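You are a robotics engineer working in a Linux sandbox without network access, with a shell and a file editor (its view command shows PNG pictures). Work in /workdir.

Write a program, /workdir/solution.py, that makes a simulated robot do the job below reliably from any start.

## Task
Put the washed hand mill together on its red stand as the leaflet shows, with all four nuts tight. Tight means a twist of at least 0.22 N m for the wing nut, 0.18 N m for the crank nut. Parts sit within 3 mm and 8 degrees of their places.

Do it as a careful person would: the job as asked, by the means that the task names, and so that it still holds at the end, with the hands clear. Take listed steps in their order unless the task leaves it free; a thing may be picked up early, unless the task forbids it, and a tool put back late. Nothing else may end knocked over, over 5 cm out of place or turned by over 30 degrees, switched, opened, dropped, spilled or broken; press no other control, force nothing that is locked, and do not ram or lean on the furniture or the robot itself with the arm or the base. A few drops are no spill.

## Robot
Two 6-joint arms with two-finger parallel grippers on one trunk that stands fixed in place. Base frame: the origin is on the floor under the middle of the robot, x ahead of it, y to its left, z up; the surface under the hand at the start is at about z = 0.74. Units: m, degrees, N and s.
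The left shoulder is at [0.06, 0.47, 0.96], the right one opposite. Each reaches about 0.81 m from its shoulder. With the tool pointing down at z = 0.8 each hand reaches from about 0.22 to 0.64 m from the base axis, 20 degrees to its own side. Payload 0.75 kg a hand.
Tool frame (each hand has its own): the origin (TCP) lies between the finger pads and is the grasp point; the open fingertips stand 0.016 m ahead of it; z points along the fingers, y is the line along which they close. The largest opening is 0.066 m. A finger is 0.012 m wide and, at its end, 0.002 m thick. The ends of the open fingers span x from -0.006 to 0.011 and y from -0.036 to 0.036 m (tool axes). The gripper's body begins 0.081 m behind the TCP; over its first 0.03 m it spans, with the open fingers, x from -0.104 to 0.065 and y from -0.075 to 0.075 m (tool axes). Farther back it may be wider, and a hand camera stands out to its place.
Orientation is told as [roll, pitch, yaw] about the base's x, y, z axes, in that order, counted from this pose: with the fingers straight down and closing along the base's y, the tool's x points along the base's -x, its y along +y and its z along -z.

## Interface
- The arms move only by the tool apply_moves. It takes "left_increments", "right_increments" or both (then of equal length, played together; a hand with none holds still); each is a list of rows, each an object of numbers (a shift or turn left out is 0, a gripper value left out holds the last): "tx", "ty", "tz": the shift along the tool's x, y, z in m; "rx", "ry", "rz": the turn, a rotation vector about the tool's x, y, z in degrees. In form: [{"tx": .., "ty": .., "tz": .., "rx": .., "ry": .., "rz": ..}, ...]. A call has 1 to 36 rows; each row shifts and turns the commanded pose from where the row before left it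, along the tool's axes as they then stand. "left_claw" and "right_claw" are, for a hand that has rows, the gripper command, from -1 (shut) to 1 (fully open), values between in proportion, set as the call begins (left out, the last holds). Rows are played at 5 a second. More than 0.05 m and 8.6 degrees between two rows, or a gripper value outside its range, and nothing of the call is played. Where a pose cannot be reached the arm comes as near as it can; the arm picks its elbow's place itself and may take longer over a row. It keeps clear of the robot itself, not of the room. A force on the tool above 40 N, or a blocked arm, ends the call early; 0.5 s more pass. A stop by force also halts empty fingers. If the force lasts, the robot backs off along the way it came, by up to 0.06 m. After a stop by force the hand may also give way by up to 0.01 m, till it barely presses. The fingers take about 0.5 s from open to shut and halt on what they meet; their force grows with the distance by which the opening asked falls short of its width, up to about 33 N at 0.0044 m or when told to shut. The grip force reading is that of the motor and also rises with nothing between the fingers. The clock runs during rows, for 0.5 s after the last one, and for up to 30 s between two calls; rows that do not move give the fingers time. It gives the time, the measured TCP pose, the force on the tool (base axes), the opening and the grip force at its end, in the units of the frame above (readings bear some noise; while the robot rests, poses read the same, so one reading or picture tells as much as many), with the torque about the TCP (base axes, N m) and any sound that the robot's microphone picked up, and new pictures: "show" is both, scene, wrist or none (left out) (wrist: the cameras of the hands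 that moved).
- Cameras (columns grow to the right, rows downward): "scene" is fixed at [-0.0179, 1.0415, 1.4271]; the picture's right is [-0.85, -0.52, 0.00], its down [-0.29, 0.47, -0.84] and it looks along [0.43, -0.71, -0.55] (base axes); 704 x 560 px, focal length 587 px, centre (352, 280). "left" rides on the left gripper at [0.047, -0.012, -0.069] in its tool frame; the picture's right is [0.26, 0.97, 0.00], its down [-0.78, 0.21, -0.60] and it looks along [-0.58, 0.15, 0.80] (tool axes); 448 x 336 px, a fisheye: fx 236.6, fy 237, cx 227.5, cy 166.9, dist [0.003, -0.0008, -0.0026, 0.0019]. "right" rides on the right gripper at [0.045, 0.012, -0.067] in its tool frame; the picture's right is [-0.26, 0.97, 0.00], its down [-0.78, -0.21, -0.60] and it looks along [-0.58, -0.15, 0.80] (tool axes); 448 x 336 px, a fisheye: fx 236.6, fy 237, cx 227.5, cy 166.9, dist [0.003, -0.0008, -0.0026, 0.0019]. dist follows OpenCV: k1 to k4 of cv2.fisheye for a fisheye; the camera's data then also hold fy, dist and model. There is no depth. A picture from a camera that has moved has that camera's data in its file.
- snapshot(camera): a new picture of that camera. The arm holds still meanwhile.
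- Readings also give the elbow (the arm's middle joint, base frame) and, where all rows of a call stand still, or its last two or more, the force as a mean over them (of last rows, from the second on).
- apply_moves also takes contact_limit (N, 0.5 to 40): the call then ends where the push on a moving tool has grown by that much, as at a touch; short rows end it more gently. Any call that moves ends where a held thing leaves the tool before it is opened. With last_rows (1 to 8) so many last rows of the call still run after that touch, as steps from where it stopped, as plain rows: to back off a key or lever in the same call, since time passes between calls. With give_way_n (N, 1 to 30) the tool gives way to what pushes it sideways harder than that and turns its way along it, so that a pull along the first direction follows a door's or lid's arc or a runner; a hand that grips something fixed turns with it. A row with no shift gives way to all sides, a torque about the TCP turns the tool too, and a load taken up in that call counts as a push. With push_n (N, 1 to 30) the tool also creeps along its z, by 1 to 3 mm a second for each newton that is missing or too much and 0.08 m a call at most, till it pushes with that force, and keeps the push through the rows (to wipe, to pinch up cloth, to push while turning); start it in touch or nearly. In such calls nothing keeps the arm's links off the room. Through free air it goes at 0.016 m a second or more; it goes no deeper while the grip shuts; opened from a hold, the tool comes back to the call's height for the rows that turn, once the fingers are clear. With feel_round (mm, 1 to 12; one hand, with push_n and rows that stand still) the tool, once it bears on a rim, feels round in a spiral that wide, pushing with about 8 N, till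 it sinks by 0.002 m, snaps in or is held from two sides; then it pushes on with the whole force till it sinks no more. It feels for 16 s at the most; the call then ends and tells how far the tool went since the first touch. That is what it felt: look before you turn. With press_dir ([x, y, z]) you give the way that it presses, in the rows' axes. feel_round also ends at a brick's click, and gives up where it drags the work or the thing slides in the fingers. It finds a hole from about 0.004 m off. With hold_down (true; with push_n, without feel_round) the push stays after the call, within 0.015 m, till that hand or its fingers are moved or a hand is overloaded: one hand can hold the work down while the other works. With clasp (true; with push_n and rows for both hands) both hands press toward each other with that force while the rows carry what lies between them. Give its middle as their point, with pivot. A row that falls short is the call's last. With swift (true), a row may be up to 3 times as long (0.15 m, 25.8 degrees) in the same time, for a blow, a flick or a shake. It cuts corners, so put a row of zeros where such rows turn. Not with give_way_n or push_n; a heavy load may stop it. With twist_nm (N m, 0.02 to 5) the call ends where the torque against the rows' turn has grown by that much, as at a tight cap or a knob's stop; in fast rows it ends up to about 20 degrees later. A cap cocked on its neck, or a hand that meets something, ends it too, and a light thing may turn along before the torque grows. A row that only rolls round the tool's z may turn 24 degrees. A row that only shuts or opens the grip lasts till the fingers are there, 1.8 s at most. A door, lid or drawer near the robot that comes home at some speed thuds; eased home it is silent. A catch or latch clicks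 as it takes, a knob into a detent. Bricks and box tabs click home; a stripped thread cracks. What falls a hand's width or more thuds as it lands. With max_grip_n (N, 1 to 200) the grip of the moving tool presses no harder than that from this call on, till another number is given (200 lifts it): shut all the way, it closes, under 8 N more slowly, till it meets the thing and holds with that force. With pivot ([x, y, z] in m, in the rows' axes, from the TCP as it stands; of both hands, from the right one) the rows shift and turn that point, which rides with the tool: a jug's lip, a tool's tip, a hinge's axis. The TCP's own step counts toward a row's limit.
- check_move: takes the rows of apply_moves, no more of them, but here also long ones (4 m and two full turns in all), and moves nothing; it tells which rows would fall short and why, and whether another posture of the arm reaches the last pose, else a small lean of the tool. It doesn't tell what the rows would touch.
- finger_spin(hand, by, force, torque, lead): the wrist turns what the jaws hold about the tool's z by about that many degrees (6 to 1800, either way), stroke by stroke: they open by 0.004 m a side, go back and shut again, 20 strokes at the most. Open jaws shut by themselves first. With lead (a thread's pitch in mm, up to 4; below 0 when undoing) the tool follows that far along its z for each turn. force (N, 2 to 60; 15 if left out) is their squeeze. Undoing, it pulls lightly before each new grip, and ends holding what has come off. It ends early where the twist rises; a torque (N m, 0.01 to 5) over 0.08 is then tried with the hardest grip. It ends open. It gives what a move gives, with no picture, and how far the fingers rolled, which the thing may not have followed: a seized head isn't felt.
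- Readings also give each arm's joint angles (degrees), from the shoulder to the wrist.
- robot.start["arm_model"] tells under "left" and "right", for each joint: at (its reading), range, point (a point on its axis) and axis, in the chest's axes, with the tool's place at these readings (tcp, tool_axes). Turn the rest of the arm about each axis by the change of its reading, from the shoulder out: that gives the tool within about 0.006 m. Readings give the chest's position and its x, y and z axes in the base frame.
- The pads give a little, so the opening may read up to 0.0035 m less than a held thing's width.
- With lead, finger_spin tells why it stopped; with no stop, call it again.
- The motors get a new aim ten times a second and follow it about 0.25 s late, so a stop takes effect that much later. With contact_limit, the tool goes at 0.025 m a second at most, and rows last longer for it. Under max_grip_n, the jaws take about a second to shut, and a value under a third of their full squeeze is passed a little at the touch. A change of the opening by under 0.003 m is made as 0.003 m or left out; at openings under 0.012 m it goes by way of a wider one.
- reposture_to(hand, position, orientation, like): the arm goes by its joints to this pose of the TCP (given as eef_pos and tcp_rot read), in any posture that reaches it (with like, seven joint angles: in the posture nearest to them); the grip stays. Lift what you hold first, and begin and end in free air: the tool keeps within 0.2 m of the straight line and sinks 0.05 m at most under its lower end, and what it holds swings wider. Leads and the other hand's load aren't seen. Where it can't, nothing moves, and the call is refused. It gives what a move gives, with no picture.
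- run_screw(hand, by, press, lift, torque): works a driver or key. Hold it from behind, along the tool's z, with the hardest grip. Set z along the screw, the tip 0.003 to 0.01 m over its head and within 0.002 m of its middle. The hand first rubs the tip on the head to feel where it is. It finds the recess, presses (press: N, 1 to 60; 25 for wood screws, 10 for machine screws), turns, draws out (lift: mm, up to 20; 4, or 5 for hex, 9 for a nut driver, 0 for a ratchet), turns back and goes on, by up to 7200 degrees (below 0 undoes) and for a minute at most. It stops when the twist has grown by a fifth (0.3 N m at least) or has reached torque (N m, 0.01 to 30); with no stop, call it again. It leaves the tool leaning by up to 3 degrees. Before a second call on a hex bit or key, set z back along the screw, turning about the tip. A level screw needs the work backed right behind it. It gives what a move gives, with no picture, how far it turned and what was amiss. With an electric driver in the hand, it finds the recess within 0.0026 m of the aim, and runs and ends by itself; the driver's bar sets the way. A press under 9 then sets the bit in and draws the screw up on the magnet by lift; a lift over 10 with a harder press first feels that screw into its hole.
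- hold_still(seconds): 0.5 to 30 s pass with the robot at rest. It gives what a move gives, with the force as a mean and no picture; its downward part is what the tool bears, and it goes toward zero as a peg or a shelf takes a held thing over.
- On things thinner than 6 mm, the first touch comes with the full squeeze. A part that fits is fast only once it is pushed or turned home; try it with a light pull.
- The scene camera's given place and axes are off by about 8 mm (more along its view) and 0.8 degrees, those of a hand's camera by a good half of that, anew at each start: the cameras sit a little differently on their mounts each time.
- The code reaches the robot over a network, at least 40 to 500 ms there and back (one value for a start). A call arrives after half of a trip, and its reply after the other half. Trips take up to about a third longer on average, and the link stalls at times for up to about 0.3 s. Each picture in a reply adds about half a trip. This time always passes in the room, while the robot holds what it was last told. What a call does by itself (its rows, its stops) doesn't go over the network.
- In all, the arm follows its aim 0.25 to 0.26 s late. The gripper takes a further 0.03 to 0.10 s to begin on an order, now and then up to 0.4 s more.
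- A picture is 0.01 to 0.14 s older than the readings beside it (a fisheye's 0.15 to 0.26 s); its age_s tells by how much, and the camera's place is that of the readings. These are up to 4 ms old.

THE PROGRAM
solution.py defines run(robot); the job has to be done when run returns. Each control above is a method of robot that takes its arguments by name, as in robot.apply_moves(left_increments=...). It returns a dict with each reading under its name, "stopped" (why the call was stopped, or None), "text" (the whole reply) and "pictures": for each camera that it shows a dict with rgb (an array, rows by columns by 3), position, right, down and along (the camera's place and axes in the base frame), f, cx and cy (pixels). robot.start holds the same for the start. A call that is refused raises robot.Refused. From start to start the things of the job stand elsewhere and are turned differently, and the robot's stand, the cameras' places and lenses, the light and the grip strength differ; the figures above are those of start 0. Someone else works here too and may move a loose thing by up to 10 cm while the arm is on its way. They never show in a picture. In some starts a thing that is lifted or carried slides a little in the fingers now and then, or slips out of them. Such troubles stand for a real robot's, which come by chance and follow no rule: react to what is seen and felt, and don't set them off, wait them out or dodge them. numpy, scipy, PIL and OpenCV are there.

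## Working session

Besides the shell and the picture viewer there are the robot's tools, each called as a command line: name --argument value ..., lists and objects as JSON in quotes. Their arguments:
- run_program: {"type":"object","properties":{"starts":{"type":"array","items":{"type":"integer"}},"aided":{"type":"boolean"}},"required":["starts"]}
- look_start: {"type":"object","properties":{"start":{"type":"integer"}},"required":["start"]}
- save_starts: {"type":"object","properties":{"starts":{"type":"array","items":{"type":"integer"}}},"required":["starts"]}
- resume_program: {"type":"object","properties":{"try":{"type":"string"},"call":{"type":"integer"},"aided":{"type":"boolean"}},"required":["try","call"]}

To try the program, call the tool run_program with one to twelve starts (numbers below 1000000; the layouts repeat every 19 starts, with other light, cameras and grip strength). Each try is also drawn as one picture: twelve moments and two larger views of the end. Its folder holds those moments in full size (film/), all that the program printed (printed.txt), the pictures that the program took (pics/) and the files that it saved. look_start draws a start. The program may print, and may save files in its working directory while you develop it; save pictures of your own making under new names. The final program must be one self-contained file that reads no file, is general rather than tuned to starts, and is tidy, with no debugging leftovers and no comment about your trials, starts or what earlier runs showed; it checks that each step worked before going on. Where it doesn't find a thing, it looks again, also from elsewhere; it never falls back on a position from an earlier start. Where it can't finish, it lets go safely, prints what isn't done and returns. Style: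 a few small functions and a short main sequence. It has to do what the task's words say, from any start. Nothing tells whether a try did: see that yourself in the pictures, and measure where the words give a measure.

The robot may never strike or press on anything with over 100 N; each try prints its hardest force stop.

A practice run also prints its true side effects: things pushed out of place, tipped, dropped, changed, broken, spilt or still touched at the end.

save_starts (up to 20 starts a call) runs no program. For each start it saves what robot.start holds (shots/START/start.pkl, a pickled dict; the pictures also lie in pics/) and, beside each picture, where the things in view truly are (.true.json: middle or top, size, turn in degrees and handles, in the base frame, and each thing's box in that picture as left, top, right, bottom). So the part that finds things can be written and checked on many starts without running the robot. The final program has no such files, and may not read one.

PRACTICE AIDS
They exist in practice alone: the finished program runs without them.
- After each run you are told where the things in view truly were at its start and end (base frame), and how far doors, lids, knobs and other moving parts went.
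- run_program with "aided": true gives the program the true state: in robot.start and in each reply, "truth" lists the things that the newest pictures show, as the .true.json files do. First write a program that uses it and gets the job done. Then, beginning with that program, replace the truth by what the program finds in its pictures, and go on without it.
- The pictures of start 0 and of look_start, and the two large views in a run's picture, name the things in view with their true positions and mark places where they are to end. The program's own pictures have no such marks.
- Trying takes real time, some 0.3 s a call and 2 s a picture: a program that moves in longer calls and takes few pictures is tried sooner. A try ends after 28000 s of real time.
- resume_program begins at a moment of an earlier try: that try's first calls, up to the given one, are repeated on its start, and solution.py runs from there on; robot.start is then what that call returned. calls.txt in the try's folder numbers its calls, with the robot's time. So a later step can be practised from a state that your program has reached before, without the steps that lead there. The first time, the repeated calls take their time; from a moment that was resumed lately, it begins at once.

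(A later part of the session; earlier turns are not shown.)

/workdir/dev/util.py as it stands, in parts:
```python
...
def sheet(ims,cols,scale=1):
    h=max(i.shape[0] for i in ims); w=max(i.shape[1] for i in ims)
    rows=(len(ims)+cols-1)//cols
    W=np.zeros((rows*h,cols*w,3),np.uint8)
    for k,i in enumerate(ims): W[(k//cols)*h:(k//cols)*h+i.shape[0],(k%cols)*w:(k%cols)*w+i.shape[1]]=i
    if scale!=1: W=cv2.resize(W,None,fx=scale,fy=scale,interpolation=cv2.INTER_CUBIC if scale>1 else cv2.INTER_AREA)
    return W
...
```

View /workdir/runs/025_start172/film.png

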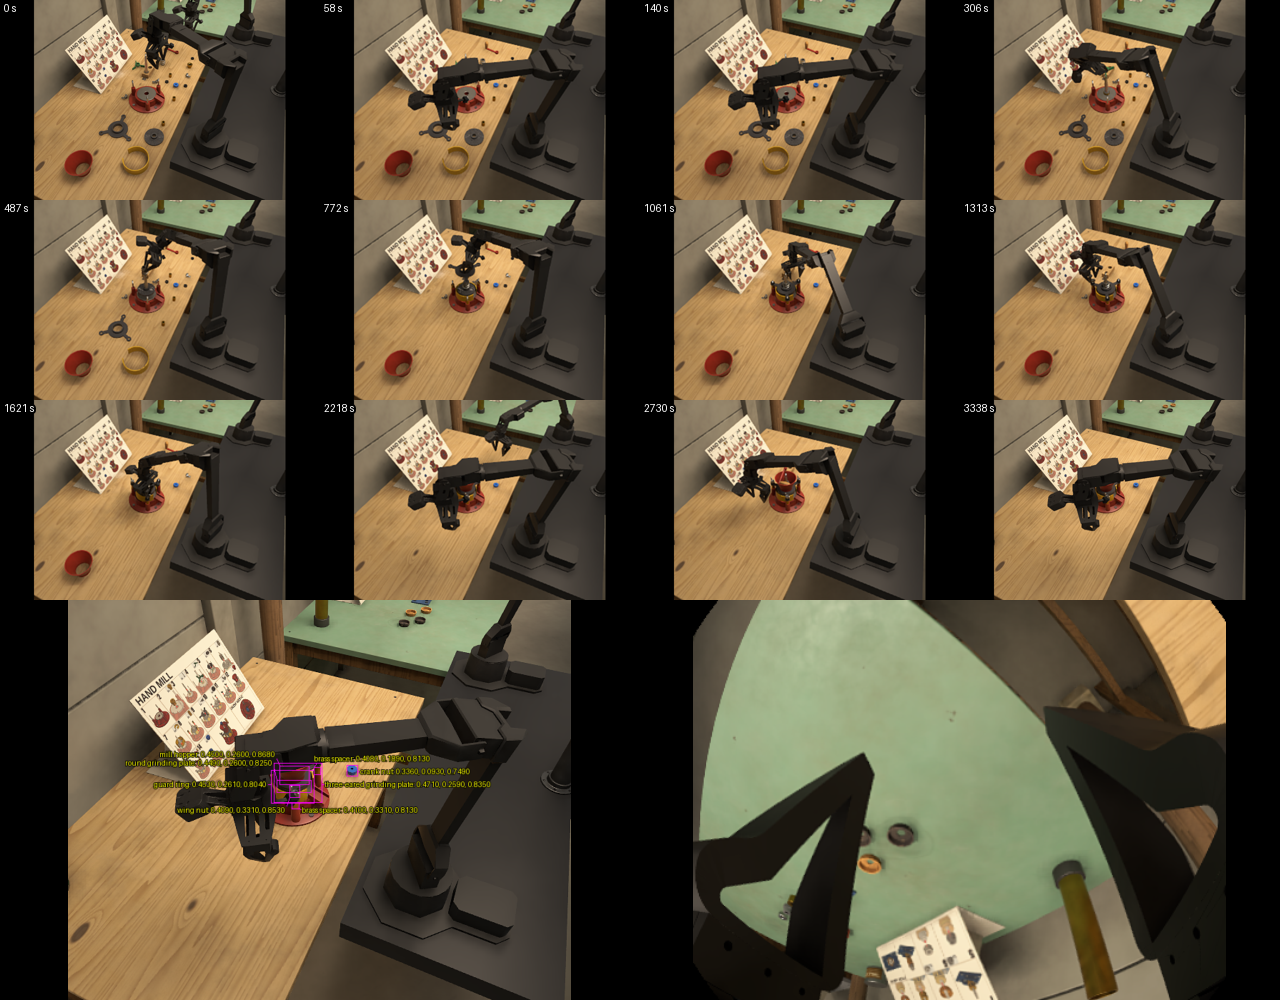

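```bash
cd /workdir && ls runs/025_start172/pics | grep png | sort -n | awk -F_ '$1>=825 && $1<=1065' | tr '\n' ' ' | sed 's/.png//g; s/_left/L/g; s/_right/R/g'; cat > tmp/sh.py <<'EOF'
import sys,glob,cv2,numpy as np
sys.path.insert(0,'dev')
from util import sheet
run=sys.argv[1]; ims=[]
for n in sys.argv[3:]:
    f=glob.glob(f'runs/{run}/pics/{int(n):03d}_*.png')[0]; im=cv2.imread(f); cv2.putText(im,f.split('/')[-1],(5,20),0,0.6,(255,255,255),2); ims.append(im)
cv2.imwrite('tmp/sheet.jpg',sheet(ims,int(sys.argv[2])))
EOF
```

```text
826L 831L 836L 842L 847L 856L 857L 858L 859L 861L 871L 874L 879L 885L 886L 888R 889R 891R 899R 901R 903R 908R 910R 913L 919L 921L 925L 929L 933L 937L 941L 945L 949L 953L 957L 961L 965L 969L 973L 978L 982L 986L 990L 994L 998L 1003L 1007L 1012L 1017L 1022L 1027L 1028L 1029L 1033L 1034L 1035L 1036L 1037L 1038L 1040L 1042L 1043L 1044L 1045L 1046L 1047L 1048L 1049L 1050L 1051L 1052L 1053L 1054L 1055L 1056L 1058R 1059R 1060R 1061R 1062R 1064R 1065R 
```

```bash
cd /workdir && python3 tmp/sh.py 025_start172 4 908 910 913 919 921 925 929 933 953 994 1007 1017
```

```text
(no output)
```

View /workdir/tmp/sheet.jpg

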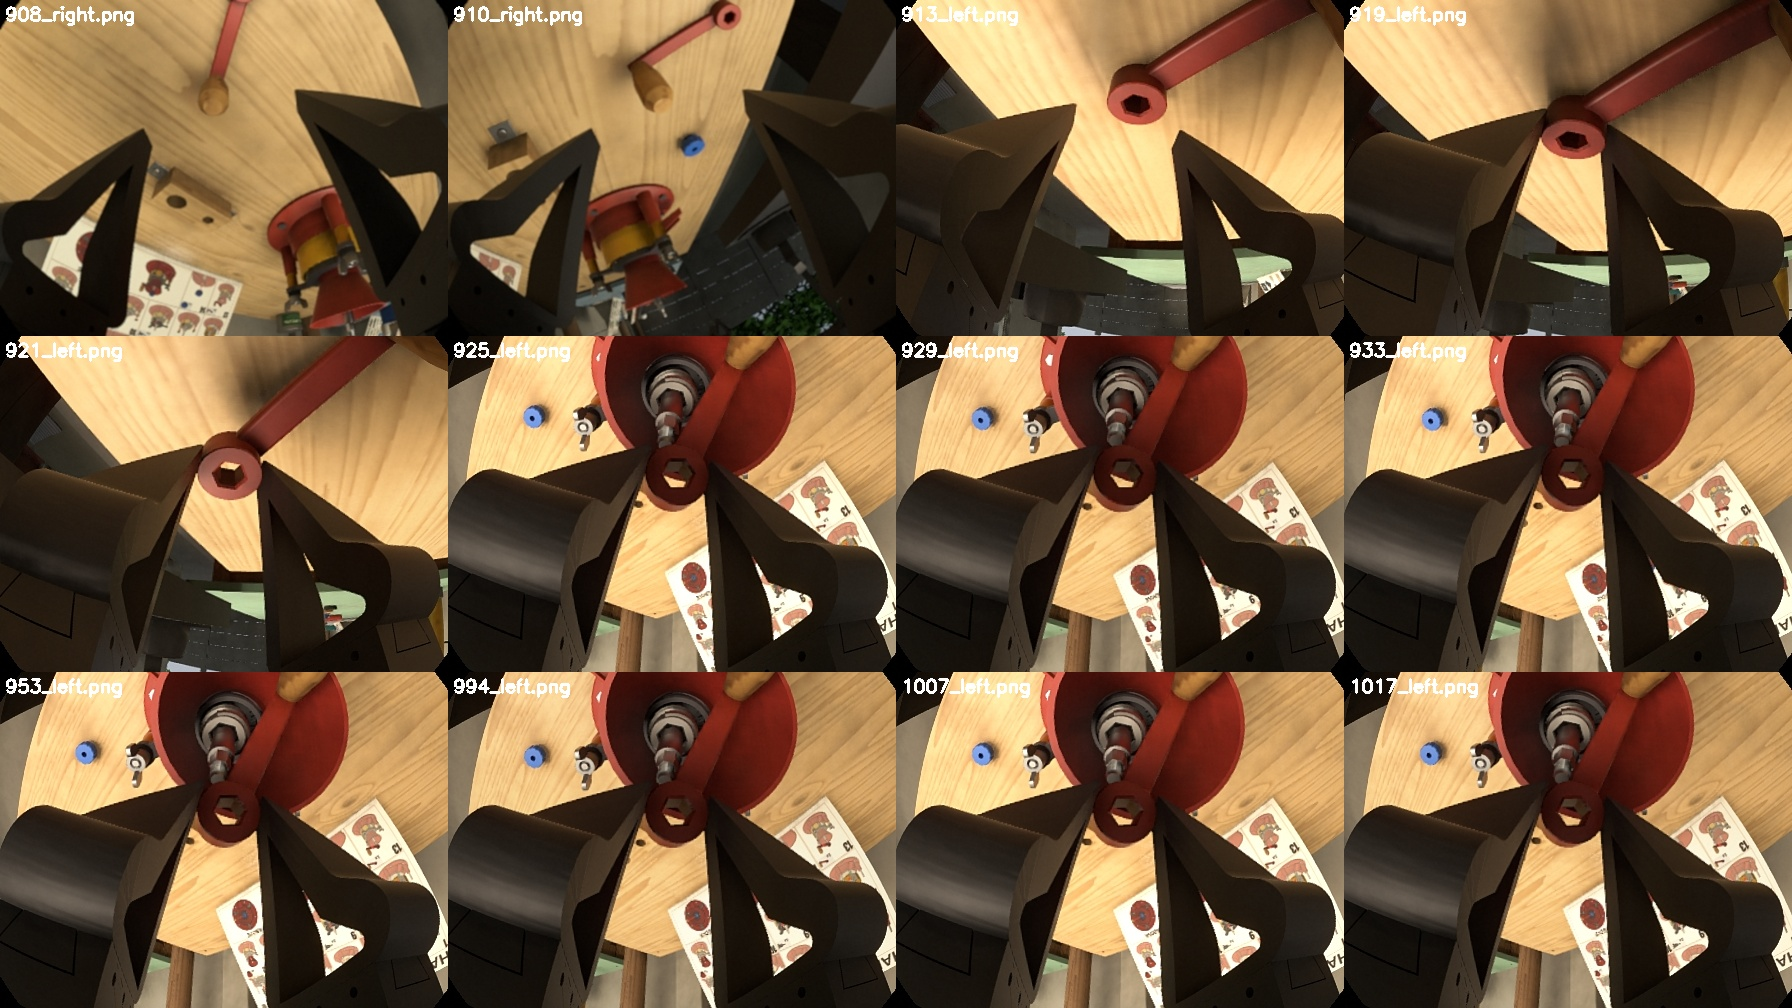

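```bash
cd /workdir && cat src/h_plan.py src/e_models.py
```

```text
# ---------------------------------------------------------------- planning

TRUNK = np.maximum(0.125 * (X < 0.187), ((X < 0.17) & (abs(Y) < 0.2))
                   * (0.23 + np.sqrt(np.maximum(0.17 ** 2 - X ** 2 - Y ** 2, 0)))).astype(np.float32)
BODY = Shape(box(-20, 20, 75, -100, -81), slab([(38, -74), (55, -61), (68, -79), (51, -96), (20, -96), (20, -84)], 24),
             box(-104, -20, 24, -145, -95), box(-35, 35, 40, -200, -100), step=11 * MM).skin
FINGER_TIP = SHAPES['finger'].skin[SHAPES['finger'].skin[:, 2] > -8 * MM]
FINGER_ROOT = SHAPES['finger'].skin[SHAPES['finger'].skin[:, 2] <= -8 * MM][::5]
FOREARM_SKIN = Shape(box(-24, 24, 34, -90, 24), box(-34, 34, 34, -240, -90), step=14 * MM).skin
Plan = namedtuple('Plan', 'cost arm grip hold gap goal', defaults=[np.inf] + 5 * [None])


def both(points, gap):
    """Points of one finger, on both fingers at this opening."""
    points = points + (0, gap / 2, 0)
    return np.vstack([points, points * (1, -1, 1)])


def hand_points(*gaps):
    return np.vstack([BODY[::2], *(both(np.vstack([FINGER_ROOT[::3], FINGER_TIP[::10]]), gap) for gap in gaps)])


def spots(poses, points):
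    """Where the points lie at each of many poses."""
    poses = poses.astype(np.float32)
    return points.astype(np.float32) @ poses[:, :3, :3].swapaxes(1, 2) + poses[:, None, :3, 3]


class Terrain:
    """The heights of what stands on the table, widened by several margins."""
    MARGINS = {0: 0.0, 1: 1.5 * MM, 2: 3.5 * MM, 4: 6.5 * MM, 7: 12 * MM, 11: 20 * MM}

    def __init__(self, things, keep_off):
        heights = np.max([height_map(things), keep_off, TRUNK], 0)
        heights = np.where(heights > 0, heights + TABLE, 0).astype(np.float32)
        self.layers = [(cv2.dilate(heights, disc(radius)), margin) for radius, margin in self.MARGINS.items()]

    def room(self, points):
        """For each set of points, its distance from the things, up to 25 mm."""
        over, room = np.ravel_multi_index(cells(points), CELLS), np.full(len(points), 25 * MM)
        for layer, margin in self.layers:
            room = np.minimum(room, np.maximum((points[..., 2] - layer.take(over)).min(1), margin))
        return room

    def arm_room(self, arm, q, points):
        """The same for the forearm and for points that ride with the tool, with the table counted in."""
        rooms = []
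        for some in np.array_split(q, len(q) // 200 + 1):
            tools = arm.tool(some)
            forearms = tools @ shift(z=-HAND) @ turn(-some[:, 5]) @ turn(-some[:, 4], 1)
            places = np.hstack([spots(tools, points), spots(forearms, FOREARM_SKIN)])
            rooms.append(np.minimum(self.room(places), places[..., 2].min(1) - TABLE))
        return np.concatenate(rooms)


def strain(q):
    """How awkward postures are: near a joint's limit, or stretched; infinite where they cannot be taken."""
    margin = np.minimum(q - LIMITS[0], LIMITS[1] - q) / DEG
    cost = (np.clip(1 - margin / (10, 10, 30, 25, 20, 25), 0, 1) ** 2).sum(-1) * 2 + (q[..., 5] / np.pi) ** 2 * 0.2
    return np.where(margin.min(-1) > 0.8, cost, np.inf)


def slant(tools):
    """The angle between the fingers and straight down."""
    return np.arccos(np.clip(-tools[..., 2, 2], -1, 1))


def risk(arm, start, end, terrain, points):
    """The cost of a move, for the points that ride with the tool: very high where they would strike something, high
    where they come near it, and higher for a load that would fall far, onto other things or hardly within reach."""
    ends = spots(arm.tool(np.linspace(start, end, 5)), points[::20])
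    way = np.linspace(start, end, int(norm(np.diff(ends, axis=0), axis=2).max() * 4 / (12 * MM)) + 2)
    room, places = terrain.arm_room(arm, way, points), arm.tool(way)[:, :3, 3]
    fall = ends[..., 2].min(1).mean() - TABLE + 0.1 * np.mean(terrain.layers[-1][0][cells(places)] > 0)
    fall *= 1 + np.mean(norm((places - arm.shoulder[:3, 3])[:, :2], axis=1) > 0.6)
    cost = norm(places[-1] - places[0]) * (1 + 60 * fall * bool(arm.load)) + (np.clip(1 - room / 0.02, 0, 1) ** 2).sum()
    return cost, room < 3 * MM


def ways_up(arm, q, terrain, points):
    """Postures over this one, drawn back where they would be out of reach, with the costs of getting there."""
    tool, ways = arm.tool(q), [(0.0, q)]
    back = -unit((tool[:3, 3] - arm.shoulder[:3, 3]) * (1, 1, 0))
    for rise in np.arange(0.04, min(0.34, 1.15 - tool[2, 3]), 0.04):
        above = arm.joints(np.array([shift(*(rise * UP + b * back)) @ tool for b in np.arange(0, rise + 0.01, 0.02)]))
        for way in above[arm.reachable(above)][:1]:
            cost, tight = risk(arm, q, way, terrain, points)
            ways.append((cost + 100 * tight[tight.argmin():].sum(), way))
    return ways


def waypoints(arm, goal, terrain, points):
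    """For each stage of the way to a goal: free postures at several heights, on the way and beside it."""
    way = (arm.tool(goal) - arm.tool())[:3, 3]
    aside = unit(np.cross(UP, way))
    for q in np.linspace(arm.q, goal, int(norm(way[:2]) / 0.07) + 2)[1:-1]:
        lowest = carry(arm.tool(q), points)[:, 2].min() - TABLE
        stage = arm.joints(np.array([shift(*(side * MM * aside + (height * MM - lowest) * UP)) @ arm.tool(q)
                                     for side in range(-105, 106, 35) for height in (22, 45, 75, 110, 150, 215)]))
        stage = stage[np.isfinite(strain(stage)) & (abs(stage[:, 5] - q[5]) < 1)]
        stage = stage[terrain.arm_room(arm, stage, points) > 10 * MM] if len(stage) else stage
        if len(stage):
            yield [(0.0, q) for q in stage]


def route(arm, goal, terrain, points):
    """Postures that lead to a goal clear of everything. A load is carried low, and round what stands in the way."""
    paths = [(cost, [arm.q, q]) for cost, q in ways_up(arm, arm.q, terrain, points)]
    for stage in [*(waypoints(arm, goal, terrain, points) if arm.load else []), ways_up(arm, goal, terrain, points)]:
        longer, heads = [], arm.tool(np.array([path[-1] for _, path in paths]))[:, :3, 3]
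        for extra, q in stage:
            best, bounds = (np.inf, []), norm(heads - arm.tool(q)[:3, 3], axis=1) + [cost for cost, _ in paths]
            for k in itertools.takewhile(lambda k: bounds[k] < best[0], np.argsort(bounds)):
                cost, tight = risk(arm, paths[k][1][-1], q, terrain, points)
                best = min(best, (paths[k][0] + cost + 100 * tight.sum(), paths[k][1] + [q]), key=cheapest)
            longer.append((best[0] + extra, best[1]))
        paths = longer
    cost, path = min(paths, key=cheapest)
    if cost > 100:
        raise Blocked('there is no free way for the arm')
    return [q for last, q in zip(path, [*path[1:], goal]) if abs(q - last).max() > 1e-6]


class Grip:
    """A way to pinch a part, in millimetres and degrees in its own frame: at which height, how wide it is there, how
    far the fingertips reach past that point and from which sides. A wall is pinched at a `radius` and has a `slope`;
    a blade is pinched so far `along`; a knob stands `aside`. `middle` is the point across the fingers that meets the part. `tilts` bounds the hand's
    tilt against the part's axis; below zero the camera comes round to see the part's lower end."""

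    def __init__(self, z, width, past=5, sides=range(0, 360, 5), radius=0, slope=0, along=0, aside=0, middle=2.5,
                 squeeze=200, tilts=(-176, 176)):
        self.width, self.sides, self.squeeze, self.tilts = width * MM, np.radians(sides), squeeze, tilts
        self.origin, self.point = shift(aside * MM), shift(along * MM, radius * MM, z * MM) @ turn(-slope * DEG, 0)
        self.pinch = shift(middle * MM, 0, TIP - past * MM)
        self.release = np.clip(self.width + 6 * MM, 14 * MM, OPENING)
        self.rolls = (0, np.pi) if radius or slope or along else (0,)

    def tools(self, limit, fine):
        """The tool's poses in the part's frame, tilted up to a limit. A tilted fingertip is drawn back a little."""
        tilts = np.arange(max(self.tilts[0], -limit), min(self.tilts[1], limit) + 1, 2 if fine else 8) * DEG
        back = np.reshape([shift(z=-min(2.5 * abs(np.sin(2 * tilt)), 1.5) * MM) for tilt in tilts], (-1, 4, 4))
        sides = turn(self.sides if fine or len(self.sides) < 13 else self.sides[::3])[:, None]
        return np.concatenate([self.origin @ sides @ self.point @ turn(np.pi + tilts, 1) @ turn(roll)
                               @ inv(self.pinch) @ back for roll in self.rolls]).reshape(-1, 4, 4)


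FLATS, CORNERS = range(0, 360, 60), range(30, 390, 60)
GRIPS = {
    'bush': [Grip(24.5, 34)],
    'shaft': [Grip(122, 16, 8, FLATS, tilts=(-24, 16)), Grip(88, 16, 7, FLATS, tilts=(-56, -32)),
              Grip(88, 17, 7, CORNERS, tilts=(-56, -32))],
    'sweeper': [Grip(18, 32, 5, CORNERS)],
    'round plate': [Grip(13.5, 31.2)],
    'auger': [Grip(31, 34, 8, tilts=(-56, -16))],
    'guard': [Grip(34, 4, 6, range(135, 410, 5), 56)],
    'spacer': [Grip(18, 18, 8)],
    'eared plate': [Grip(13.5, 58)],
    'buffer': [Grip(5.5, 22, 4, squeeze=8)],
    'wing nut': [Grip(6.5, 17.5, 4.5, (0, 180), middle=0.7)],
    'hopper': [Grip(62, 3, 7, radius=51.3, slope=21.6)],
    'crank': [Grip(7.5, 26, 5, [*range(-30, 45, 5), *range(150, 215, 5)])],
    'crank nut': [Grip(12.5, 31.4, middle=0.7)],
}
# These serve only to move a part about on the table.
SPARE_GRIPS = {
    'bush': [Grip(10, 23.4), Grip(14, 28, 3, [0], slope=90)],
    'shaft': [Grip(80, 16.5, 6, range(0, 360, 30), tilts=(-144, -32))],
    'sweeper': [Grip(21, 32, 2.5), *(Grip(6, 4, 6, (30, 150, 270), along=at, tilts=(104, 256)) for at in (28, 42))],
    'round plate': [Grip(3.5, 39, 4, FLATS, 28.5, tilts=(104, 256))],
    'eared plate': [Grip(3.5, 26, 4, (90, 210, 330), 37, tilts=(104, 256))],
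    'auger': [Grip(31, 34, 8), Grip(20, 34, 6), Grip(20, 40, 0, [0], slope=90)],
    'spacer': [Grip(21, 18, 3), Grip(13, 26, 2, [0], slope=90)],
    'buffer': [Grip(4.5, 9, 2, [0], slope=90, squeeze=8)],
    'wing nut': [Grip(18, 38.6, 5, (90, 270)), Grip(6, 12, 4, [0], slope=90)],
    'crank': [Grip(37, 25, 6, [*range(45, 140, 5), *range(225, 320, 5)], aside=89.5)],
    'crank nut': [Grip(14.5, 31.4, 3), Grip(9, 18, 3, [0], slope=90)],
}
LIFT, MOST_SLANT = 40 * MM, 70 * DEG


def reach_costs(arm, tools, rise):
    """How awkward it is to come straight down to these poses from so far above."""
    cost = np.maximum(strain(arm.joints(tools)), 0.8 * strain(arm.joints(shift(z=rise) @ tools)))
    return np.where(slant(tools) < MOST_SLANT, cost + (slant(tools) / (35 * DEG)) ** 2, np.inf)


def ease(arm, points):
    """How awkward it is for an arm to pinch something at these points."""
    tools = np.array([turn(arm.bearing(points.T)) @ turn(np.pi - tilt, 1) for tilt in np.arange(0, 57, 7) * DEG])
    tools[..., :3, 3] = points
    return reach_costs(arm, tools, LIFT).min(0)


def crowding(arm, tools, gap, terrain, tip_terrain):
    """How tight it is for the hand at these poses; infinite where it would strike something."""
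    tips = spots(tools, both(FINGER_TIP, gap))
    tip_room = np.where(tips[..., 2].min(1) > TABLE - 0.5 * MM, tip_terrain.room(tips), 0)
    room = terrain.arm_room(arm, arm.joints(tools), np.vstack([BODY, both(FINGER_ROOT, gap)]))
    cost = np.clip(1 - tip_room / (6 * MM), 0, 1) ** 2 + 1.5 * np.clip(1 - room / (12 * MM), 0, 1) ** 2
    return np.where((tip_room > 0.5 * MM) & (room > 1.2 * MM), cost + 4 * (room < 2.5 * MM), np.inf)


def pickups(arms, thing, grips, others, keep_off):
    """The ways to take a thing: for each arm and grip a plan of arrays, without a goal."""
    terrains = Terrain([*others, thing], keep_off), Terrain(others, keep_off)
    for fine in (False, True):
        ways = []
        for arm, (rank, grip) in itertools.product(arms, enumerate(grips)):
            holds = grip.tools(360 if lean(thing.pose) > 30 * DEG else 56, fine)
            askew = np.arcsin(np.clip(abs((thing.pose @ holds)[:, 2, 1]), 0, 1)) * (thing.name != 'hopper')
            costs = reach_costs(arm, thing.pose @ holds, LIFT) + np.where(askew < 30 * DEG, 3 * askew ** 2, np.inf)
            holds, costs = holds[np.isfinite(costs)], costs[np.isfinite(costs)] + 0.3 * rank
            if len(holds):
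                gaps = np.minimum(grip.width + np.array([18, 12, 7]) * MM, OPENING)
                tight = np.array([crowding(arm, thing.pose @ holds, gap, *terrains) + 0.3 * k for k, gap in enumerate(gaps)])
                ways.append(Plan(costs + tight.min(0), arm, grip, holds, gaps[tight.argmin(0)]))
        if least_cost(ways) < 2.5:
            break
    return ways


def least_cost(ways):
    return min((way.cost.min() for way in ways), default=np.inf)


def best_plan(ways, goals, goal_costs, rise, terrain):
    """The cheapest pair of a way to take a thing and a goal to let it go at."""
    best = Plan()
    for costs, arm, grip, holds, gaps, _ in ways:
        some = np.flatnonzero(np.isfinite(costs))
        some = some[::len(some) * len(goals) // 4000000 + 1]
        slants = np.arccos(np.clip(-holds[some, :3, 2] @ goals[:, 2, :3].T, -1, 1))
        pairs = np.argwhere((slants < MOST_SLANT) & np.isfinite(goal_costs))
        rough = costs[some[pairs[:, 0]]] + goal_costs[pairs[:, 1]] + (slants[tuple(pairs.T)] / (35 * DEG)) ** 2
        pairs = pairs[np.argsort(rough)[:min((rough < best.cost).sum(), 200000)]]
        bounds = np.concatenate([reach_costs(arm, goals[goal] @ holds[some[k]], rise) + costs[some[k]] + goal_costs[goal]
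                                 for k, goal in np.array_split(pairs.T, 20, 1)])
        order = np.argsort(bounds)[:np.isfinite(bounds).sum()]
        for batch in np.array_split(order, len(order) // 150 + 1)[:100]:
            if not len(batch) or bounds[batch[0]] > best.cost:
                break
            hold, goal = some[pairs[batch, 0]], pairs[batch, 1]
            total = bounds[batch] + crowding(arm, goals[goal] @ holds[hold], grip.release, terrain, terrain)
            k = total.argmin()
            best = min(best, Plan(total[k], arm, grip, holds[hold[k]], gaps[hold[k]], goals[goal[k]]), key=cheapest)
    return best


# ---------------------------------------------------------------- the mill and the gripper

POST = 82
WING = [(7.4, 2.1), (17.8, 9), (19.3, 19.5), (18, 22), (10.7, 22), (6.7, 10.5)]
CHUTE = slab([(-100, 28), (-52, 47), (-52, 61), (-100, 42.5)], 1)
FINGER = loft([[(x0, y0, z), (x1, y0, z), (x1, y1, z), (x0, y1, z)] for x0, x1, y0, y1, z in [
    (-3, 8, 0, 2, 16), (-24, 28, 4.5, 22, -42), (-24, 28, 5, 26, -52), (-16, 20, 6, 28, -57), (-16, 20, 7, 30, -75)]])
SHAPES = {
    'finger': Shape(FINGER, step=4 * MM),
    'thumb': Shape(FINGER * (1, -1, 1), step=4 * MM),
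    'stand': Shape(lathe((13, 0), (102, 0), (102, 8), (64, 8), (64, 44), (51.5, 44), (51.5, 50), (13, 50), count=72),
                   *around(lathe((0, 8), (11.5, 8), (11.5, 60), (4, 60), (4, 114), (0, 114), at=(POST, 0), count=18),
                           0, 120, 240),
                   *around(lathe((0, 8), (6.2, 8), (6.2, 13), (0, 13), at=(86, 0), count=12), 60, 150, 210, 300),
                   slab([(-100, 28), (-52, 47), (-52, 49), (-100, 30)], 16.5), CHUTE + (0, 17.5, 0), CHUTE - (0, 17.5, 0)),
    'block': Shape(box(-23, 77, 22, 0, 30), lathe((13, 29), (13.1, 29), (13.1, 30.1), (13, 30.1), at=(52, 0)),
                   box(-44.3, -23, 11, 0, 3), box(77, 98.3, 11, 0, 3)),
    'bush': Shape(lathe((7.45, 0), (11.7, 0), (11.7, 18), (17, 18), (17, 28), (7.45, 28))),
    'shaft': Shape(lathe((0, 0), (6.4, 0), (6.4, 26), (14, 26), (14, 29), (7.5, 29, 6), (7.5, 139, 6), (4.7, 139, 6),
                         (4.7, 151, 6), (4, 151), (4, 163), (0, 163))),
    'sweeper': Shape(lathe((8.7, 11, 6), (16, 11), (16, 23), (8.7, 23, 6)),
                     *around(box(20, 49, 2, 0, 16), 30, 150, 270), *around(box(15, 21, 2, 12, 15.9), 30, 150, 270)),
    'round plate': Shape(lathe((8.9, 0, 6), (48, 0), (48, 7.3), (15.6, 7.3), (15.6, 18), (8.9, 18, 6), count=48)),
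    'auger': Shape(lathe((8.5, 0, 6), (15, 0), (15, 40), (8.5, 40, 6))),
    'guard': Shape(loft(around(np.array([(54, 0, 0), (58, 0, 0), (58, 0, 40), (54, 0, 40)]), *np.linspace(-157, 157, 48)))),
    'spacer': Shape(lathe((5.1, 0), (9, 0), (9, 26), (5.1, 26))),
    'eared plate': Shape(lathe((24, 0), (50, 0), (50, 7), (29, 7), (29, 19), (24, 19), count=48),
                         *around(lathe((5.3, 0), (12, 0), (12, 7), (5.3, 7), at=(POST, 0), count=24), 0, 120, 240),
                         *around(box(48, 73, 7.7, 0, 7), 0, 120, 240)),
    'buffer': Shape(lathe((5.1, 0), (10.75, 0), (10.75, 9), (5.1, 9))),
    'wing nut': Shape(lathe((5, 0), (8.9, 0), (8.9, 12), (5, 12), count=24),
                      *around(slab(WING, 2), 0, 180), step=1.5 * MM),
    'hopper': Shape(lathe((30, 0), (33, 0), (33, 12), (56, 70), (53, 70), (30, 12), count=48)),
    'crank': Shape(lathe((5.8, 0, 6), (13, 0), (13, 13.5), (5.8, 13.5, 6)), box(11, 96, 6.7, 0, 5.5),
                   lathe((0, 5.5), (6, 5.5), (12.7, 37), (8, 58), (0, 60), at=(89.5, 0), count=24)),
    'crank nut': Shape(lathe((4.1, 0), (10.6, 0), (10.6, 5.8), (15.3, 5.8), (15.3, 18), (4.1, 18))),
}
RED, BRASS, IRON, STEEL = (0.7, 0.0, -0.8), (0.14, 0.65, -0.6), (-0.14, -0.3, -0.5), (-0.14, -0.28, -0.1)
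COLOURS = {'stand': RED, 'block': STEEL, 'shaft': STEEL, 'hopper': RED, 'eared plate': IRON,
           'round plate': IRON, 'guard': BRASS, 'crank': RED, 'sweeper': (-0.5, 0.1, -0.6), 'crank nut': (-0.6, -0.8, -0.3),
           'auger': STEEL, 'bush': BRASS, 'spacer': BRASS, 'buffer': (-0.06, -0.17, -1.1), 'wing nut': STEEL}
PERIODS = {'stand': 360, 'block': 360, 'shaft': 60, 'eared plate': 120, 'round plate': 60, 'guard': 360,
           'crank': 360, 'sweeper': 120, 'auger': 60, 'wing nut': 180}


def fingers(tool, gap):
    return [Thing('finger', tool @ shift(y=gap / 2)), Thing('thumb', tool @ shift(y=-gap / 2))]
```

```bash
cd /workdir && cat src/b_arm.py; grep -h "load crank sup\|ready crank (\|ferry crank (" runs/02[0-4]*/say.txt | cut -c1-100 | awk '/ready|ferry/{n=0} {if(n++<5)print}' | head -70
```

```text
# ---------------------------------------------------------------- arms

ELBOW, FOREARM, HAND = (0.05955, 0.0, 0.3), 0.3, 0.1997
LIMITS = np.radians([(-100, -60, 23, -110, 8, -170), (100, 69.5, 165, 110, 121, 170)])
STIFFNESS = np.array([43, 265, 227, 78, 37, 10.4])
ERROR_SPREAD = np.r_[[1.5 * DEG] * 6, [8 * MM] * 3, [0.5 * DEG] * 3, [2 * MM] * 3, [0.3 * DEG] * 2]
OPENING, TIP = 66 * MM, 16 * MM
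ROLL = np.eye(6)[5]


def chain(q):
    """The tool's pose in the shoulder's frame, for one set of joint angles or for many."""
    a = np.moveaxis(q, -1, 0)
    return (turn(a[0]) @ turn(a[1], 1) @ shift(*ELBOW) @ turn(a[2], 1) @ shift(z=FOREARM)
            @ turn(a[3]) @ turn(a[4], 1) @ turn(a[5]) @ shift(z=HAND))


def unchain(pose):
    """The joint angles for tool poses in the shoulder's frame; not numbers where a pose is too far."""
    x, y, z = np.moveaxis(pose[..., :3, 3] - HAND * pose[..., :3, 2], -1, 0)
    upper, crook, pan = norm(ELBOW), np.arctan2(ELBOW[0], ELBOW[2]), np.arctan2(y, x)
    with np.errstate(invalid='ignore'):
        bend = np.arccos((x * x + y * y + z * z - upper ** 2 - FOREARM ** 2) / (2 * upper * FOREARM))
    pitch = np.arctan2(np.hypot(x, y), z) - np.arctan2(FOREARM * np.sin(bend), upper + FOREARM * np.cos(bend))
    wrist = turn(-pitch - bend, 1) @ turn(-pan) @ pose
    return np.stack([pan, pitch - crook, bend + crook, np.arctan2(wrist[..., 1, 2], wrist[..., 0, 2]),
                     np.arccos(np.clip(wrist[..., 2, 2], -1, 1)),
                     np.arctan2(wrist[..., 2, 1], -wrist[..., 2, 0])], -1)


def lead(q, side=0):
    """How far the joints' orders must run ahead of them: against their weight, and against friction on one side."""
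    tool = chain(q)
    reach = norm(tool[:2, 3] - HAND * tool[:2, 2])
    sag = np.radians([0, 3 * reach - 0.3, 0.35, -0.55 * np.sin(q[3]) * np.sin(q[4]), 0.15, 0])
    return side * np.radians([0.11, 1.6 * reach + 0.06, 0.35, 0.1, 0.14, 0.12]) - sag


def spaced(start, end, pace):
    """Postures that lead from one to another in steps of the tool of at most `pace` and 8 degrees."""
    probe = chain(np.linspace(start, end, 9))
    steps = np.array([between(a, b) for a, b in zip(probe, probe[1:])]) * 8
    count = max(norm(steps[:, :3], axis=1).max() / pace, norm(steps[:, 3:], axis=1).max() / (8 * DEG))
    return list(np.linspace(start, end, int(count) + 2)[1:])


def claw(gap):
    return min(2 * gap / OPENING - 1, 1)


def picture_pose(picture):
    pose = shift(*picture['position'])
    pose[:3, :3] = Rotation.from_matrix(np.c_[picture['right'], picture['down'], picture['along']]).as_matrix()
    return pose


class Arm:
    """One arm. `error` holds what calibration finds: joint offsets, the camera's mount, the shoulder's place.
    `order` is the posture that the motors are believed to aim at, with a variance of `doubt` times their jitter's.
    `load` is the thing in its fingers, taken from `source` with `grip`; `grasp` is the tool's pose in the load's
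    frame as it was taken or has since slipped to, and `hold` is the same as the newest picture shows it."""

    def __init__(self, robot, side):
        self.robot, self.side = robot, side
        self.outward = 1 if side == 'left' else -1
        self.shoulder = shift(0.06, 0.47 * self.outward, 0.96)
        self.error = np.zeros(len(ERROR_SPREAD))
        self.load = self.source = self.grip = self.grasp = self.hold = self.wood = None
        self.read(robot.start)
        self.order, self.doubt = self.q + lead(self.q), 3.5
        self.mount = inv(self.shoulder @ chain(self.q)) @ picture_pose(robot.start['pictures'][side])

    def read(self, reply):
        pose = shift(*reply[self.side + '_eef_pos'])
        pose[:3, :3] = Rotation.from_euler('xyz', reply[self.side + '_tcp_rot'], degrees=True).as_matrix()
        angles = np.delete(np.radians(reply[self.side + '_joint angles']), 2)
        angles[[0, 3, 5]] *= -self.outward
        self.q = self.blend(angles, pose @ turn(np.pi, 1))
        self.gap = reply[self.side + '_finger_gap']
        self.reply = reply

    def blend(self, q, pose):
        """The joint angles that agree best with both the angles and the tool pose as read."""
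        here, weight = chain(q), np.array([3, 3, 3, 1, 1, 1])
        slope = np.array([between(here, there) for there in chain(q + 1e-5 * np.eye(6))]) * weight / 1e-5
        miss = between(self.shoulder @ here, pose) * weight
        return q + np.linalg.solve(slope @ slope.T + np.eye(6), slope @ miss)

    def base(self, error):
        return self.shoulder @ motion(np.r_[error[12:], 0])

    def tool(self, q=None):
        """Where the tool truly is."""
        return self.base(self.error) @ chain((self.q if q is None else q) + self.error[:6])

    def camera(self, q, error):
        return self.base(error) @ chain(q + error[:6]) @ self.mount @ motion(error[6:12])

    def joints(self, pose):
        return unchain(inv(self.base(self.error)) @ pose) - self.error[:6]

    def reachable(self, q):
        low, high = np.minimum(LIMITS[0], self.q - 2 * DEG), np.maximum(LIMITS[1], self.q + 2 * DEG)
        return np.all((q > low) & (q < high), axis=-1)

    def bearing(self, point):
        return np.arctan2(point[1] - self.shoulder[1, 3], point[0] - self.shoulder[0, 3])

    def call(self, orders, rest=0, claw=None, **options):
        """Plays joint orders as rows, then some rows at rest."""
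        poses = chain(np.array([self.order, *orders]))
        steps = [between(a, b) / np.repeat([1, DEG], 3) for a, b in zip(poses, poses[1:])] + [np.zeros(6)] * rest
        rows = [dict(zip(('tx', 'ty', 'tz', 'rx', 'ry', 'rz'), step.tolist())) for step in steps]
        if claw is not None:
            options[self.side + '_claw'] = float(claw)
        self.order = orders[-1] if len(orders) else self.order
        for first in range(0, len(rows), 36):
            wanted = {k: v for k, v in options.items() if k != 'show' or first + 36 >= len(rows)}
            self.read(self.robot.apply_moves(**{self.side + '_increments': rows[first:first + 36]}, **wanted))
            if self.reply['stopped'] or 'out of reach' in self.reply['text']:
                self.order, self.doubt = self.q + lead(self.q), 3.5
                raise Trouble(f"the {self.side} arm was stopped ({self.reply['stopped'] or 'out of reach'})")

    def follow(self, path, pace=40 * MM, rest=1, free=True, **options):
        """Goes through joint postures, with at most `pace` a row. In free air it learns from its miss."""
        orders, last, side = [self.order], self.q, np.zeros(6)
        for q in path:
            side, before = np.where(abs(q - last) > 0.03 * DEG, np.sign(q - last), side), side
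            if any(side != before):
                orders += spaced(orders[-1], last + lead(last, side), 40 * MM)
            orders, last = orders + spaced(orders[-1], q + lead(q, side), pace), q
        self.doubt += (0.2 + 0.3 * abs(last - self.q)[:5].max()) ** 2
        self.call(orders[1:], rest, **options)
        if free:
            gain = self.doubt / (self.doubt + np.where(side, 1, 3))
            self.order, self.doubt = self.order + gain * (self.q - last), self.doubt * (1 - gain)

    def glide(self, pose, pace=6 * MM, **options):
        """Goes to a pose along a straight line."""
        here = self.tool()
        step = between(here, pose)
        count = int(max(norm(step[:3]) / (10 * MM), norm(step[3:]) / (6 * DEG))) + 1
        path = self.joints(np.array([here @ motion(step * (k + 1) / count) for k in range(count)]))
        if not self.reachable(path).all():
            raise Trouble(f'the {self.side} arm cannot reach that far')
        self.follow(path, pace, **options)

    def settle(self, pose, level, upright, tries=5):
        """Goes to a pose until the fingertips are within these distances of their place."""
        for _ in range(tries):
            miss = carry(self.tool(), TIP * UP) - carry(pose, TIP * UP)
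            if norm(miss[:2]) < level and abs(miss[2]) < upright:
                return
            if miss[2] > 3 * MM and self.reply[self.side + '_force'][2] > 14:
                self.doubt = 3.5
                raise Trouble(f'the {self.side} hand has come down on something')
            self.glide(pose)

    def roll(self, angle, pace=20 * DEG, **options):
        """Turns the last joint alone."""
        self.call(np.linspace(self.order, self.order + angle * ROLL, int(abs(angle) / pace) + 2)[1:], **options)

    @contextmanager
    def pressing(self, force):
        """Lets the soft joints press with a force on what the fingers hold."""
        levers = (self.tool(self.q + 1e-5 * np.eye(6)) - self.tool())[:, :3, 3] / 1e-5
        offset, shares = levers @ force / STIFFNESS, np.array([[0.3], [0.7], [1.0]])
        self.call(self.order + shares * offset)
        yield
        self.call(self.order - shares * offset)

    def twist(self):
        """The torque against a forward roll."""
        return -self.tool()[:3, 2] @ self.reply[self.side + '_moment']

    def open(self, gap):
        self.call([], 2, claw=claw(gap))

    def holds(self, grip):
        """Whether the fingers are held apart by something as wide as the grip."""
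        return max(grip.width - 5 * MM, 0.5 * MM) < self.gap < grip.width + 3 * MM

    def shut(self, grip):
        self.call([], 3, claw=-1, max_grip_n=grip.squeeze)
        return self.holds(grip)

    def look(self):
        self.call([], 1, show='wrist')
        return View(self)
[733] ferry crank (512,-100,23 l0) R0.0 g0 t0/0 -> (360,10,22 l0)
[740]    load crank sup 0.56 [-0.4 0.7 0.3 -0.1 -0.4 0.2] gap 24.5 true-est [-0.7 2.6 -0.7] tilt 0 z
[742]    load crank sup 0.59 [-0.2 -0.1 0.0 -0.1 0.1 -0.1] gap 24.5 true-est [-0.8 2.6 -0.5] tilt 0 
[744]    load crank sup 0.58 [0.0 0.0 0.1 -0.2 -0.2 -0.0] gap 24.5 true-est [-0.7 3.3 -1.1] tilt 0 z
[751] ready crank (362,11,22 l0) L0.0 g0 t0/0 slide 0
[758]    load crank sup 0.59 [-0.4 0.5 0.2 -0.2 -0.1 0.7] gap 25.2 true-est [-0.4 2.9 0.2] tilt 0 z 
[760]    load crank sup 0.61 [-0.2 0.1 0.0 0.2 0.6 0.2] gap 25.2 true-est [-0.6 3.0 1.5] tilt 1 z 57
[763]    load crank sup 0.63 [0.2 -0.0 0.1 -0.1 -0.4 -0.0] gap 25.2 true-est [0.3 2.2 -0.2] tilt 0 z
[767]    load crank sup 0.62 [-0.0 0.0 0.1 -0.2 0.5 0.1] gap 25.2 true-est [0.5 2.2 0.9] tilt 0 z 22
[886] ready crank (608,12,23 l0) L2.8 g0 t24/24 slide 0
[895]    load crank sup 0.63 [-0.8 0.7 0.2 -0.7 0.2 0.8] gap 25.2 true-est [5.0 -6.8 0.5] tilt 0 z 3
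[898]    load crank sup 0.62 [-0.2 0.2 0.1 0.1 1.5 -0.6] gap 24.8 true-est [4.1 -6.2 2.3] tilt 0 z 9
[901]    load crank sup 0.56 [0.0 -0.0 0.0 -0.5 0.2 0.0] gap 24.8 true-est [5.8 -4.3 2.0] tilt 1 z 2
[905]    load crank sup 0.59 [-0.0 -0.0 -0.0 -0.1 0.2 0.1] gap 24.8 true-est [6.3 -4.7 1.7] tilt 1 z
[915] ready crank (443,100,187 l8) L0.1 g0 t0/8 slide 0
[925]    load crank sup 0.61 [-0.5 1.4 -0.5 -0.8 -0.0 -0.5] gap 25.5 true-est [6.1 -6.4 7.9] tilt 9 
[927]    load crank sup 0.61 [0.0 -0.2 -0.3 -0.6 -0.6 0.6] gap 25.2 true-est [6.3 -5.6 7.4] tilt 10 
[930]    load crank sup 0.63 [0.1 0.0 -0.2 -0.4 0.3 0.2] gap 25.2 true-est [6.6 -4.9 1.8] tilt 2 z 2
[934]    load crank sup 0.59 [0.1 -0.1 -0.1 -0.3 0.7 -0.3] gap 25.2 true-est [6.9 -4.3 1.8] tilt 2 z
[776] ferry crank (717,-172,21 l0) R2.7 g0 t24/24 -> (320,-50,22 l0)
[783]    load crank sup 0.56 [-0.5 0.1 -0.0 -0.7 0.5 -0.5] gap 25.1 true-est [2.6 -5.3 1.4] tilt 0 z
[786]    load crank sup 0.58 [-0.1 0.1 -0.1 0.7 0.2 -0.3] gap 25.1 true-est [2.5 -6.2 1.5] tilt 0 z 
[788]    load crank sup 0.65 [-0.1 0.0 -0.2 0.0 -0.1 0.0] gap 25.1 true-est [5.2 -4.5 -0.2] tilt 0 z
[794] ready crank (323,-48,24 l0) L1.0 g0 t24/24 slide 0
[804]    load crank sup 0.66 [-0.6 0.4 0.5 1.2 0.0 -0.6] gap 25.1 true-est [3.1 -4.8 -0.4] tilt 0 z 
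[806]    load crank sup 0.63 [0.0 0.1 0.1 0.5 -0.3 -0.4] gap 25.1 true-est [2.4 -4.8 -0.7] tilt 1 z 
[809]    load crank sup 0.60 [0.4 0.2 0.2 -0.4 -1.2 0.6] gap 25.1 true-est [3.9 -7.8 0.4] tilt 2 z 2
[813]    load crank sup 0.63 [0.1 0.1 0.1 -0.6 -1.2 0.5] gap 25.1 true-est [4.5 -7.0 0.8] tilt 1 z 2
[462] ferry crank (699,-120,21 l0) R3.7 g0 t40/40 -> (340,130,22 l0)
[469]    load crank sup 0.58/0.58 [-0.6 0.2 -0.1 -0.2 0.2 -0.4] gap 25.2 
[472]    load crank sup 0.57/0.58 [0.0 0.0 -0.0 -0.0 0.2 -0.1] gap 25.2 
[474]    load crank sup 0.59/0.59 [0.1 -0.0 0.1 -0.0 0.0 -0.2] gap 25.2 
[481] ready crank (342,130,22 l0) L0.0 g0 t0/0 slide 0
[488]    load crank sup 0.62/0.62 [-0.4 0.9 0.3 0.1 -0.1 -0.7] gap 24.4 
[491]    load crank sup 0.64/0.66 [-0.0 0.0 0.1 0.0 -0.3 0.0] gap 24.4 
[859] ferry crank (471,-146,22 l0) R0.5 g0 t0/0 -> (320,-50,22 l0)
[869]    load crank sup 0.60/0.65 [-0.0 0.8 -0.0 -0.2 0.0 -0.1] gap 25.4 true-est [-1.8 0.0 -0.1] ti
[871]    load crank sup 0.64/0.70 [-0.0 -0.0 -0.0 -0.0 0.1 -0.1] gap 25.4 true-est [-1.8 -0.4 -0.7] 
[873]    load crank sup 0.63/0.67 [0.0 0.0 0.0 -0.0 -0.1 0.0] gap 25.4 true-est [-1.3 -1.1 -0.9] til
[879] ready crank (321,-50,23 l0) L0.4 g0 t16/16 slide 0
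[889]    load crank sup 0.65/0.65 [0.4 0.6 0.1 -0.2 -0.0 -0.7] gap 25.4 true-est [-3.3 -0.9 -0.9] ti
[891]    load crank sup 0.62/0.64 [-0.1 0.0 0.0 -0.0 -0.0 0.0] gap 25.4 true-est [-3.1 -1.2 -1.0] ti
[894]    load crank sup 0.60/0.60 [0.1 -0.0 0.0 0.0 -0.0 -0.1] gap 25.4 true-est [-3.8 -0.5 -0.4] ti
[898]    load crank sup 0.61/0.61 [0.0 0.0 -0.0 -0.0 -0.0 -0.1] gap 25.4 true-est [-4.4 -0.3 -0.1] t
[810] ferry crank (468,-258,24 l0) R1.9 g0 t0/0 -> (360,-70,22 l0)
[818]    load crank sup 0.54/0.55 [-0.0 1.1 0.5 -0.0 -0.0 0.9] gap 25.4 true-est [-1.0 1.0 -1.7] til
[820]    load crank sup 0.52/0.60 [-0.2 0.0 0.1 0.0 0.0 -0.0] gap 25.4 true-est [-1.3 1.0 -1.4] tilt
[822]    load crank sup 0.50/0.62 [0.1 0.0 0.1 -0.0 -0.1 0.0] gap 25.4 true-est [-1.5 0.3 -2.6] tilt
[828] ready crank (361,-70,23 l0) L1.7 g0 t32/32 slide 0
[841]    load crank sup 0.64/0.64 [-0.4 0.5 0.9 0.2 -0.0 -0.7] gap 25.4 true-est [-4.8 1.0 -0.1] til
[843]    load crank sup 0.65/0.66 [-0.1 0.1 0.2 0.0 -0.1 -0.1] gap 25.4 true-est [-5.0 0.6 -0.1] til
[846]    load crank sup 0.61/0.62 [0.0 -0.0 -0.0 -0.0 -0.2 0.0] gap 25.2 true-est [-5.6 1.3 0.4] til
[850]    load crank sup 0.62/0.63 [-0.0 -0.0 0.1 0.0 0.1 -0.1] gap 25.2 true-est [-5.0 1.3 -0.1] til
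[162] ferry crank (540,-177,23 l0) R0.4 g0 t8/8 -> (360,30,22 l0)
[168]    load crank sup 0.63/0.65 [0.1 0.7 -0.1 -0.3 0.0 0.0] gap 25.3 
[170]    load crank sup 0.65/0.66 [0.0 -0.0 0.0 -0.0 0.0 0.1] gap 25.3 
[172]    load crank sup 0.60/0.64 [-0.1 0.0 0.1 0.0 -0.1 -0.2] gap 25.3 
[179] ready crank (359,30,23 l0) L0.1 g0 t8/8 slide 0
[187]    load crank sup 0.59/0.60 [-0.4 0.5 0.1 -0.2 0.0 0.1] gap 25.0 
[189]    load crank sup 0.66/0.67 [-0.1 0.1 0.1 -0.0 -0.1 -0.4] gap 25.0 
[781] ready crank (624,-48,22 l0) L3.6 g0 t40/40 slide 0
[792]    load crank sup 0.52/0.53 [-1.5 0.9 -0.4 0.1 -0.0 -0.1] gap 25.3 true-est [-8.9 2.6 -1.0] ti
[795]    load crank sup 0.60/0.63 [0.1 0.0 -0.1 0.0 -0.1 0.0] gap 25.3 true-est [-8.5 3.3 -1.0] tilt
[798]    load crank sup 0.58/0.60 [-0.0 -0.1 0.1 -0.0 -0.1 0.1] gap 25.3 true-est [-9.5 3.4 -0.1] ti
[802]    load crank sup 0.55/0.57 [0.0 0.0 0.0 -0.0 -0.0 0.0] gap 25.3 true-est [-9.5 3.1 0.3] tilt 
[160] ready crank (460,-408,22 l0) R0.5 g0 t16/16 slide 0
[168]    load crank sup 0.55/0.57 [-0.1 0.3 1.0 -0.2 -0.2 0.1] gap 25.2 
[170]    load crank sup 0.60/0.60 [-0.0 -0.0 0.1 0.0 -0.3 -0.1] gap 25.2 
[800] ready crank (480,17,23 l0) L1.1 g0 t24/24 slide 0
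[808]    load crank sup 0.61/0.61 [-1.0 0.7 0.5 0.4 0.1 -0.6] gap 25.2 true-est [-1.1 -4.8 -0.2] til
```

```bash
cd /workdir && python3 tmp/sh.py 025_start172 4 899 901 903 1022 1027 1028 1029 1033; grep -h "SLID" runs/02[0-4]*/say.txt | cut -c1-90 | head -30
```

```text
[532]    load wing nut sup 0.40/0.57 SLID [-0.1 0.0 -0.2 0.0 -9.5 0.2] gap 11.7 true-est [
[411]    load buffer sup 0.37/0.53 SLID [-0.4 0.2 -0.4 -0.0 -8.6 0.1] gap 20.8 true-est [-
[616]    load bush sup 0.43/0.61 SLID [-0.0 0.1 4.0 0.0 2.1 0.0] gap 22.4 true-est [-0.6 2
[355]    load buffer sup 0.53/0.71 SLID [0.2 0.1 -0.6 0.0 -3.5 -0.0] gap 20.5 true-est [0.
[342]    load bush sup 0.38/0.53 SLID [-0.4 0.3 5.4 -0.1 2.9 -0.0] gap 22.2 true-est [4.3 
[395]    load bush sup 0.34/0.63 SLID [0.2 -0.1 3.9 0.1 -1.5 0.0] gap 22.2 true-est [4.3 -
[444]    load bush sup 0.18/0.36 SLID [2.7 -0.4 6.9 0.0 -2.4 -0.0] gap 22.9 true-est [4.1 
[446]    load bush sup 0.35/0.50 SLID [-0.7 0.2 4.2 -0.0 -0.6 0.1] gap 22.9 true-est [5.5 
[704]    load bush sup 0.49/0.62 SLID [-0.3 -0.1 2.9 0.0 0.2 -0.1] gap 22.2 true-est [3.2 
[647]    load wing nut sup 0.40/0.56 SLID [2.1 0.3 1.4 0.1 -10.3 0.3] gap 37.8 true-est [-
[230]    load spacer sup 0.54/0.67 SLID [-0.4 0.1 3.0 -0.0 0.1 -0.0] gap 16.7 true-est [-0
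[73]    load wing nut sup 0.50/0.64 SLID [-0.5 0.0 -0.9 -0.2 -10.6 0.3] gap 11.6 true-est 
[109]    load shaft sup 0.34/0.50 SLID [11.1 -0.6 17.0 0.0 -1.9 0.5] gap 14.1 true-est [-2
[572]    load wing nut sup 0.41/0.62 SLID [0.3 0.0 -0.3 0.4 -0.1 3.7] gap 16.8 true-est [0
[768]    load wing nut sup 0.42/0.56 SLID [0.5 0.5 -0.2 -0.1 -6.9 -0.5] gap 11.6 true-est 
[95]    load shaft sup 0.41/0.55 SLID [4.7 -0.5 15.2 -0.1 -1.1 -0.1] gap 14.3 true-est [-1
[50]    load wing nut sup 0.40/0.55 SLID [-0.7 0.2 1.8 0.1 -11.8 -0.1] gap 11.9 true-est [
[746]    load wing nut sup 0.44/0.63 SLID [-1.6 0.3 -1.5 0.0 -12.0 0.5] gap 11.6 true-est 
```

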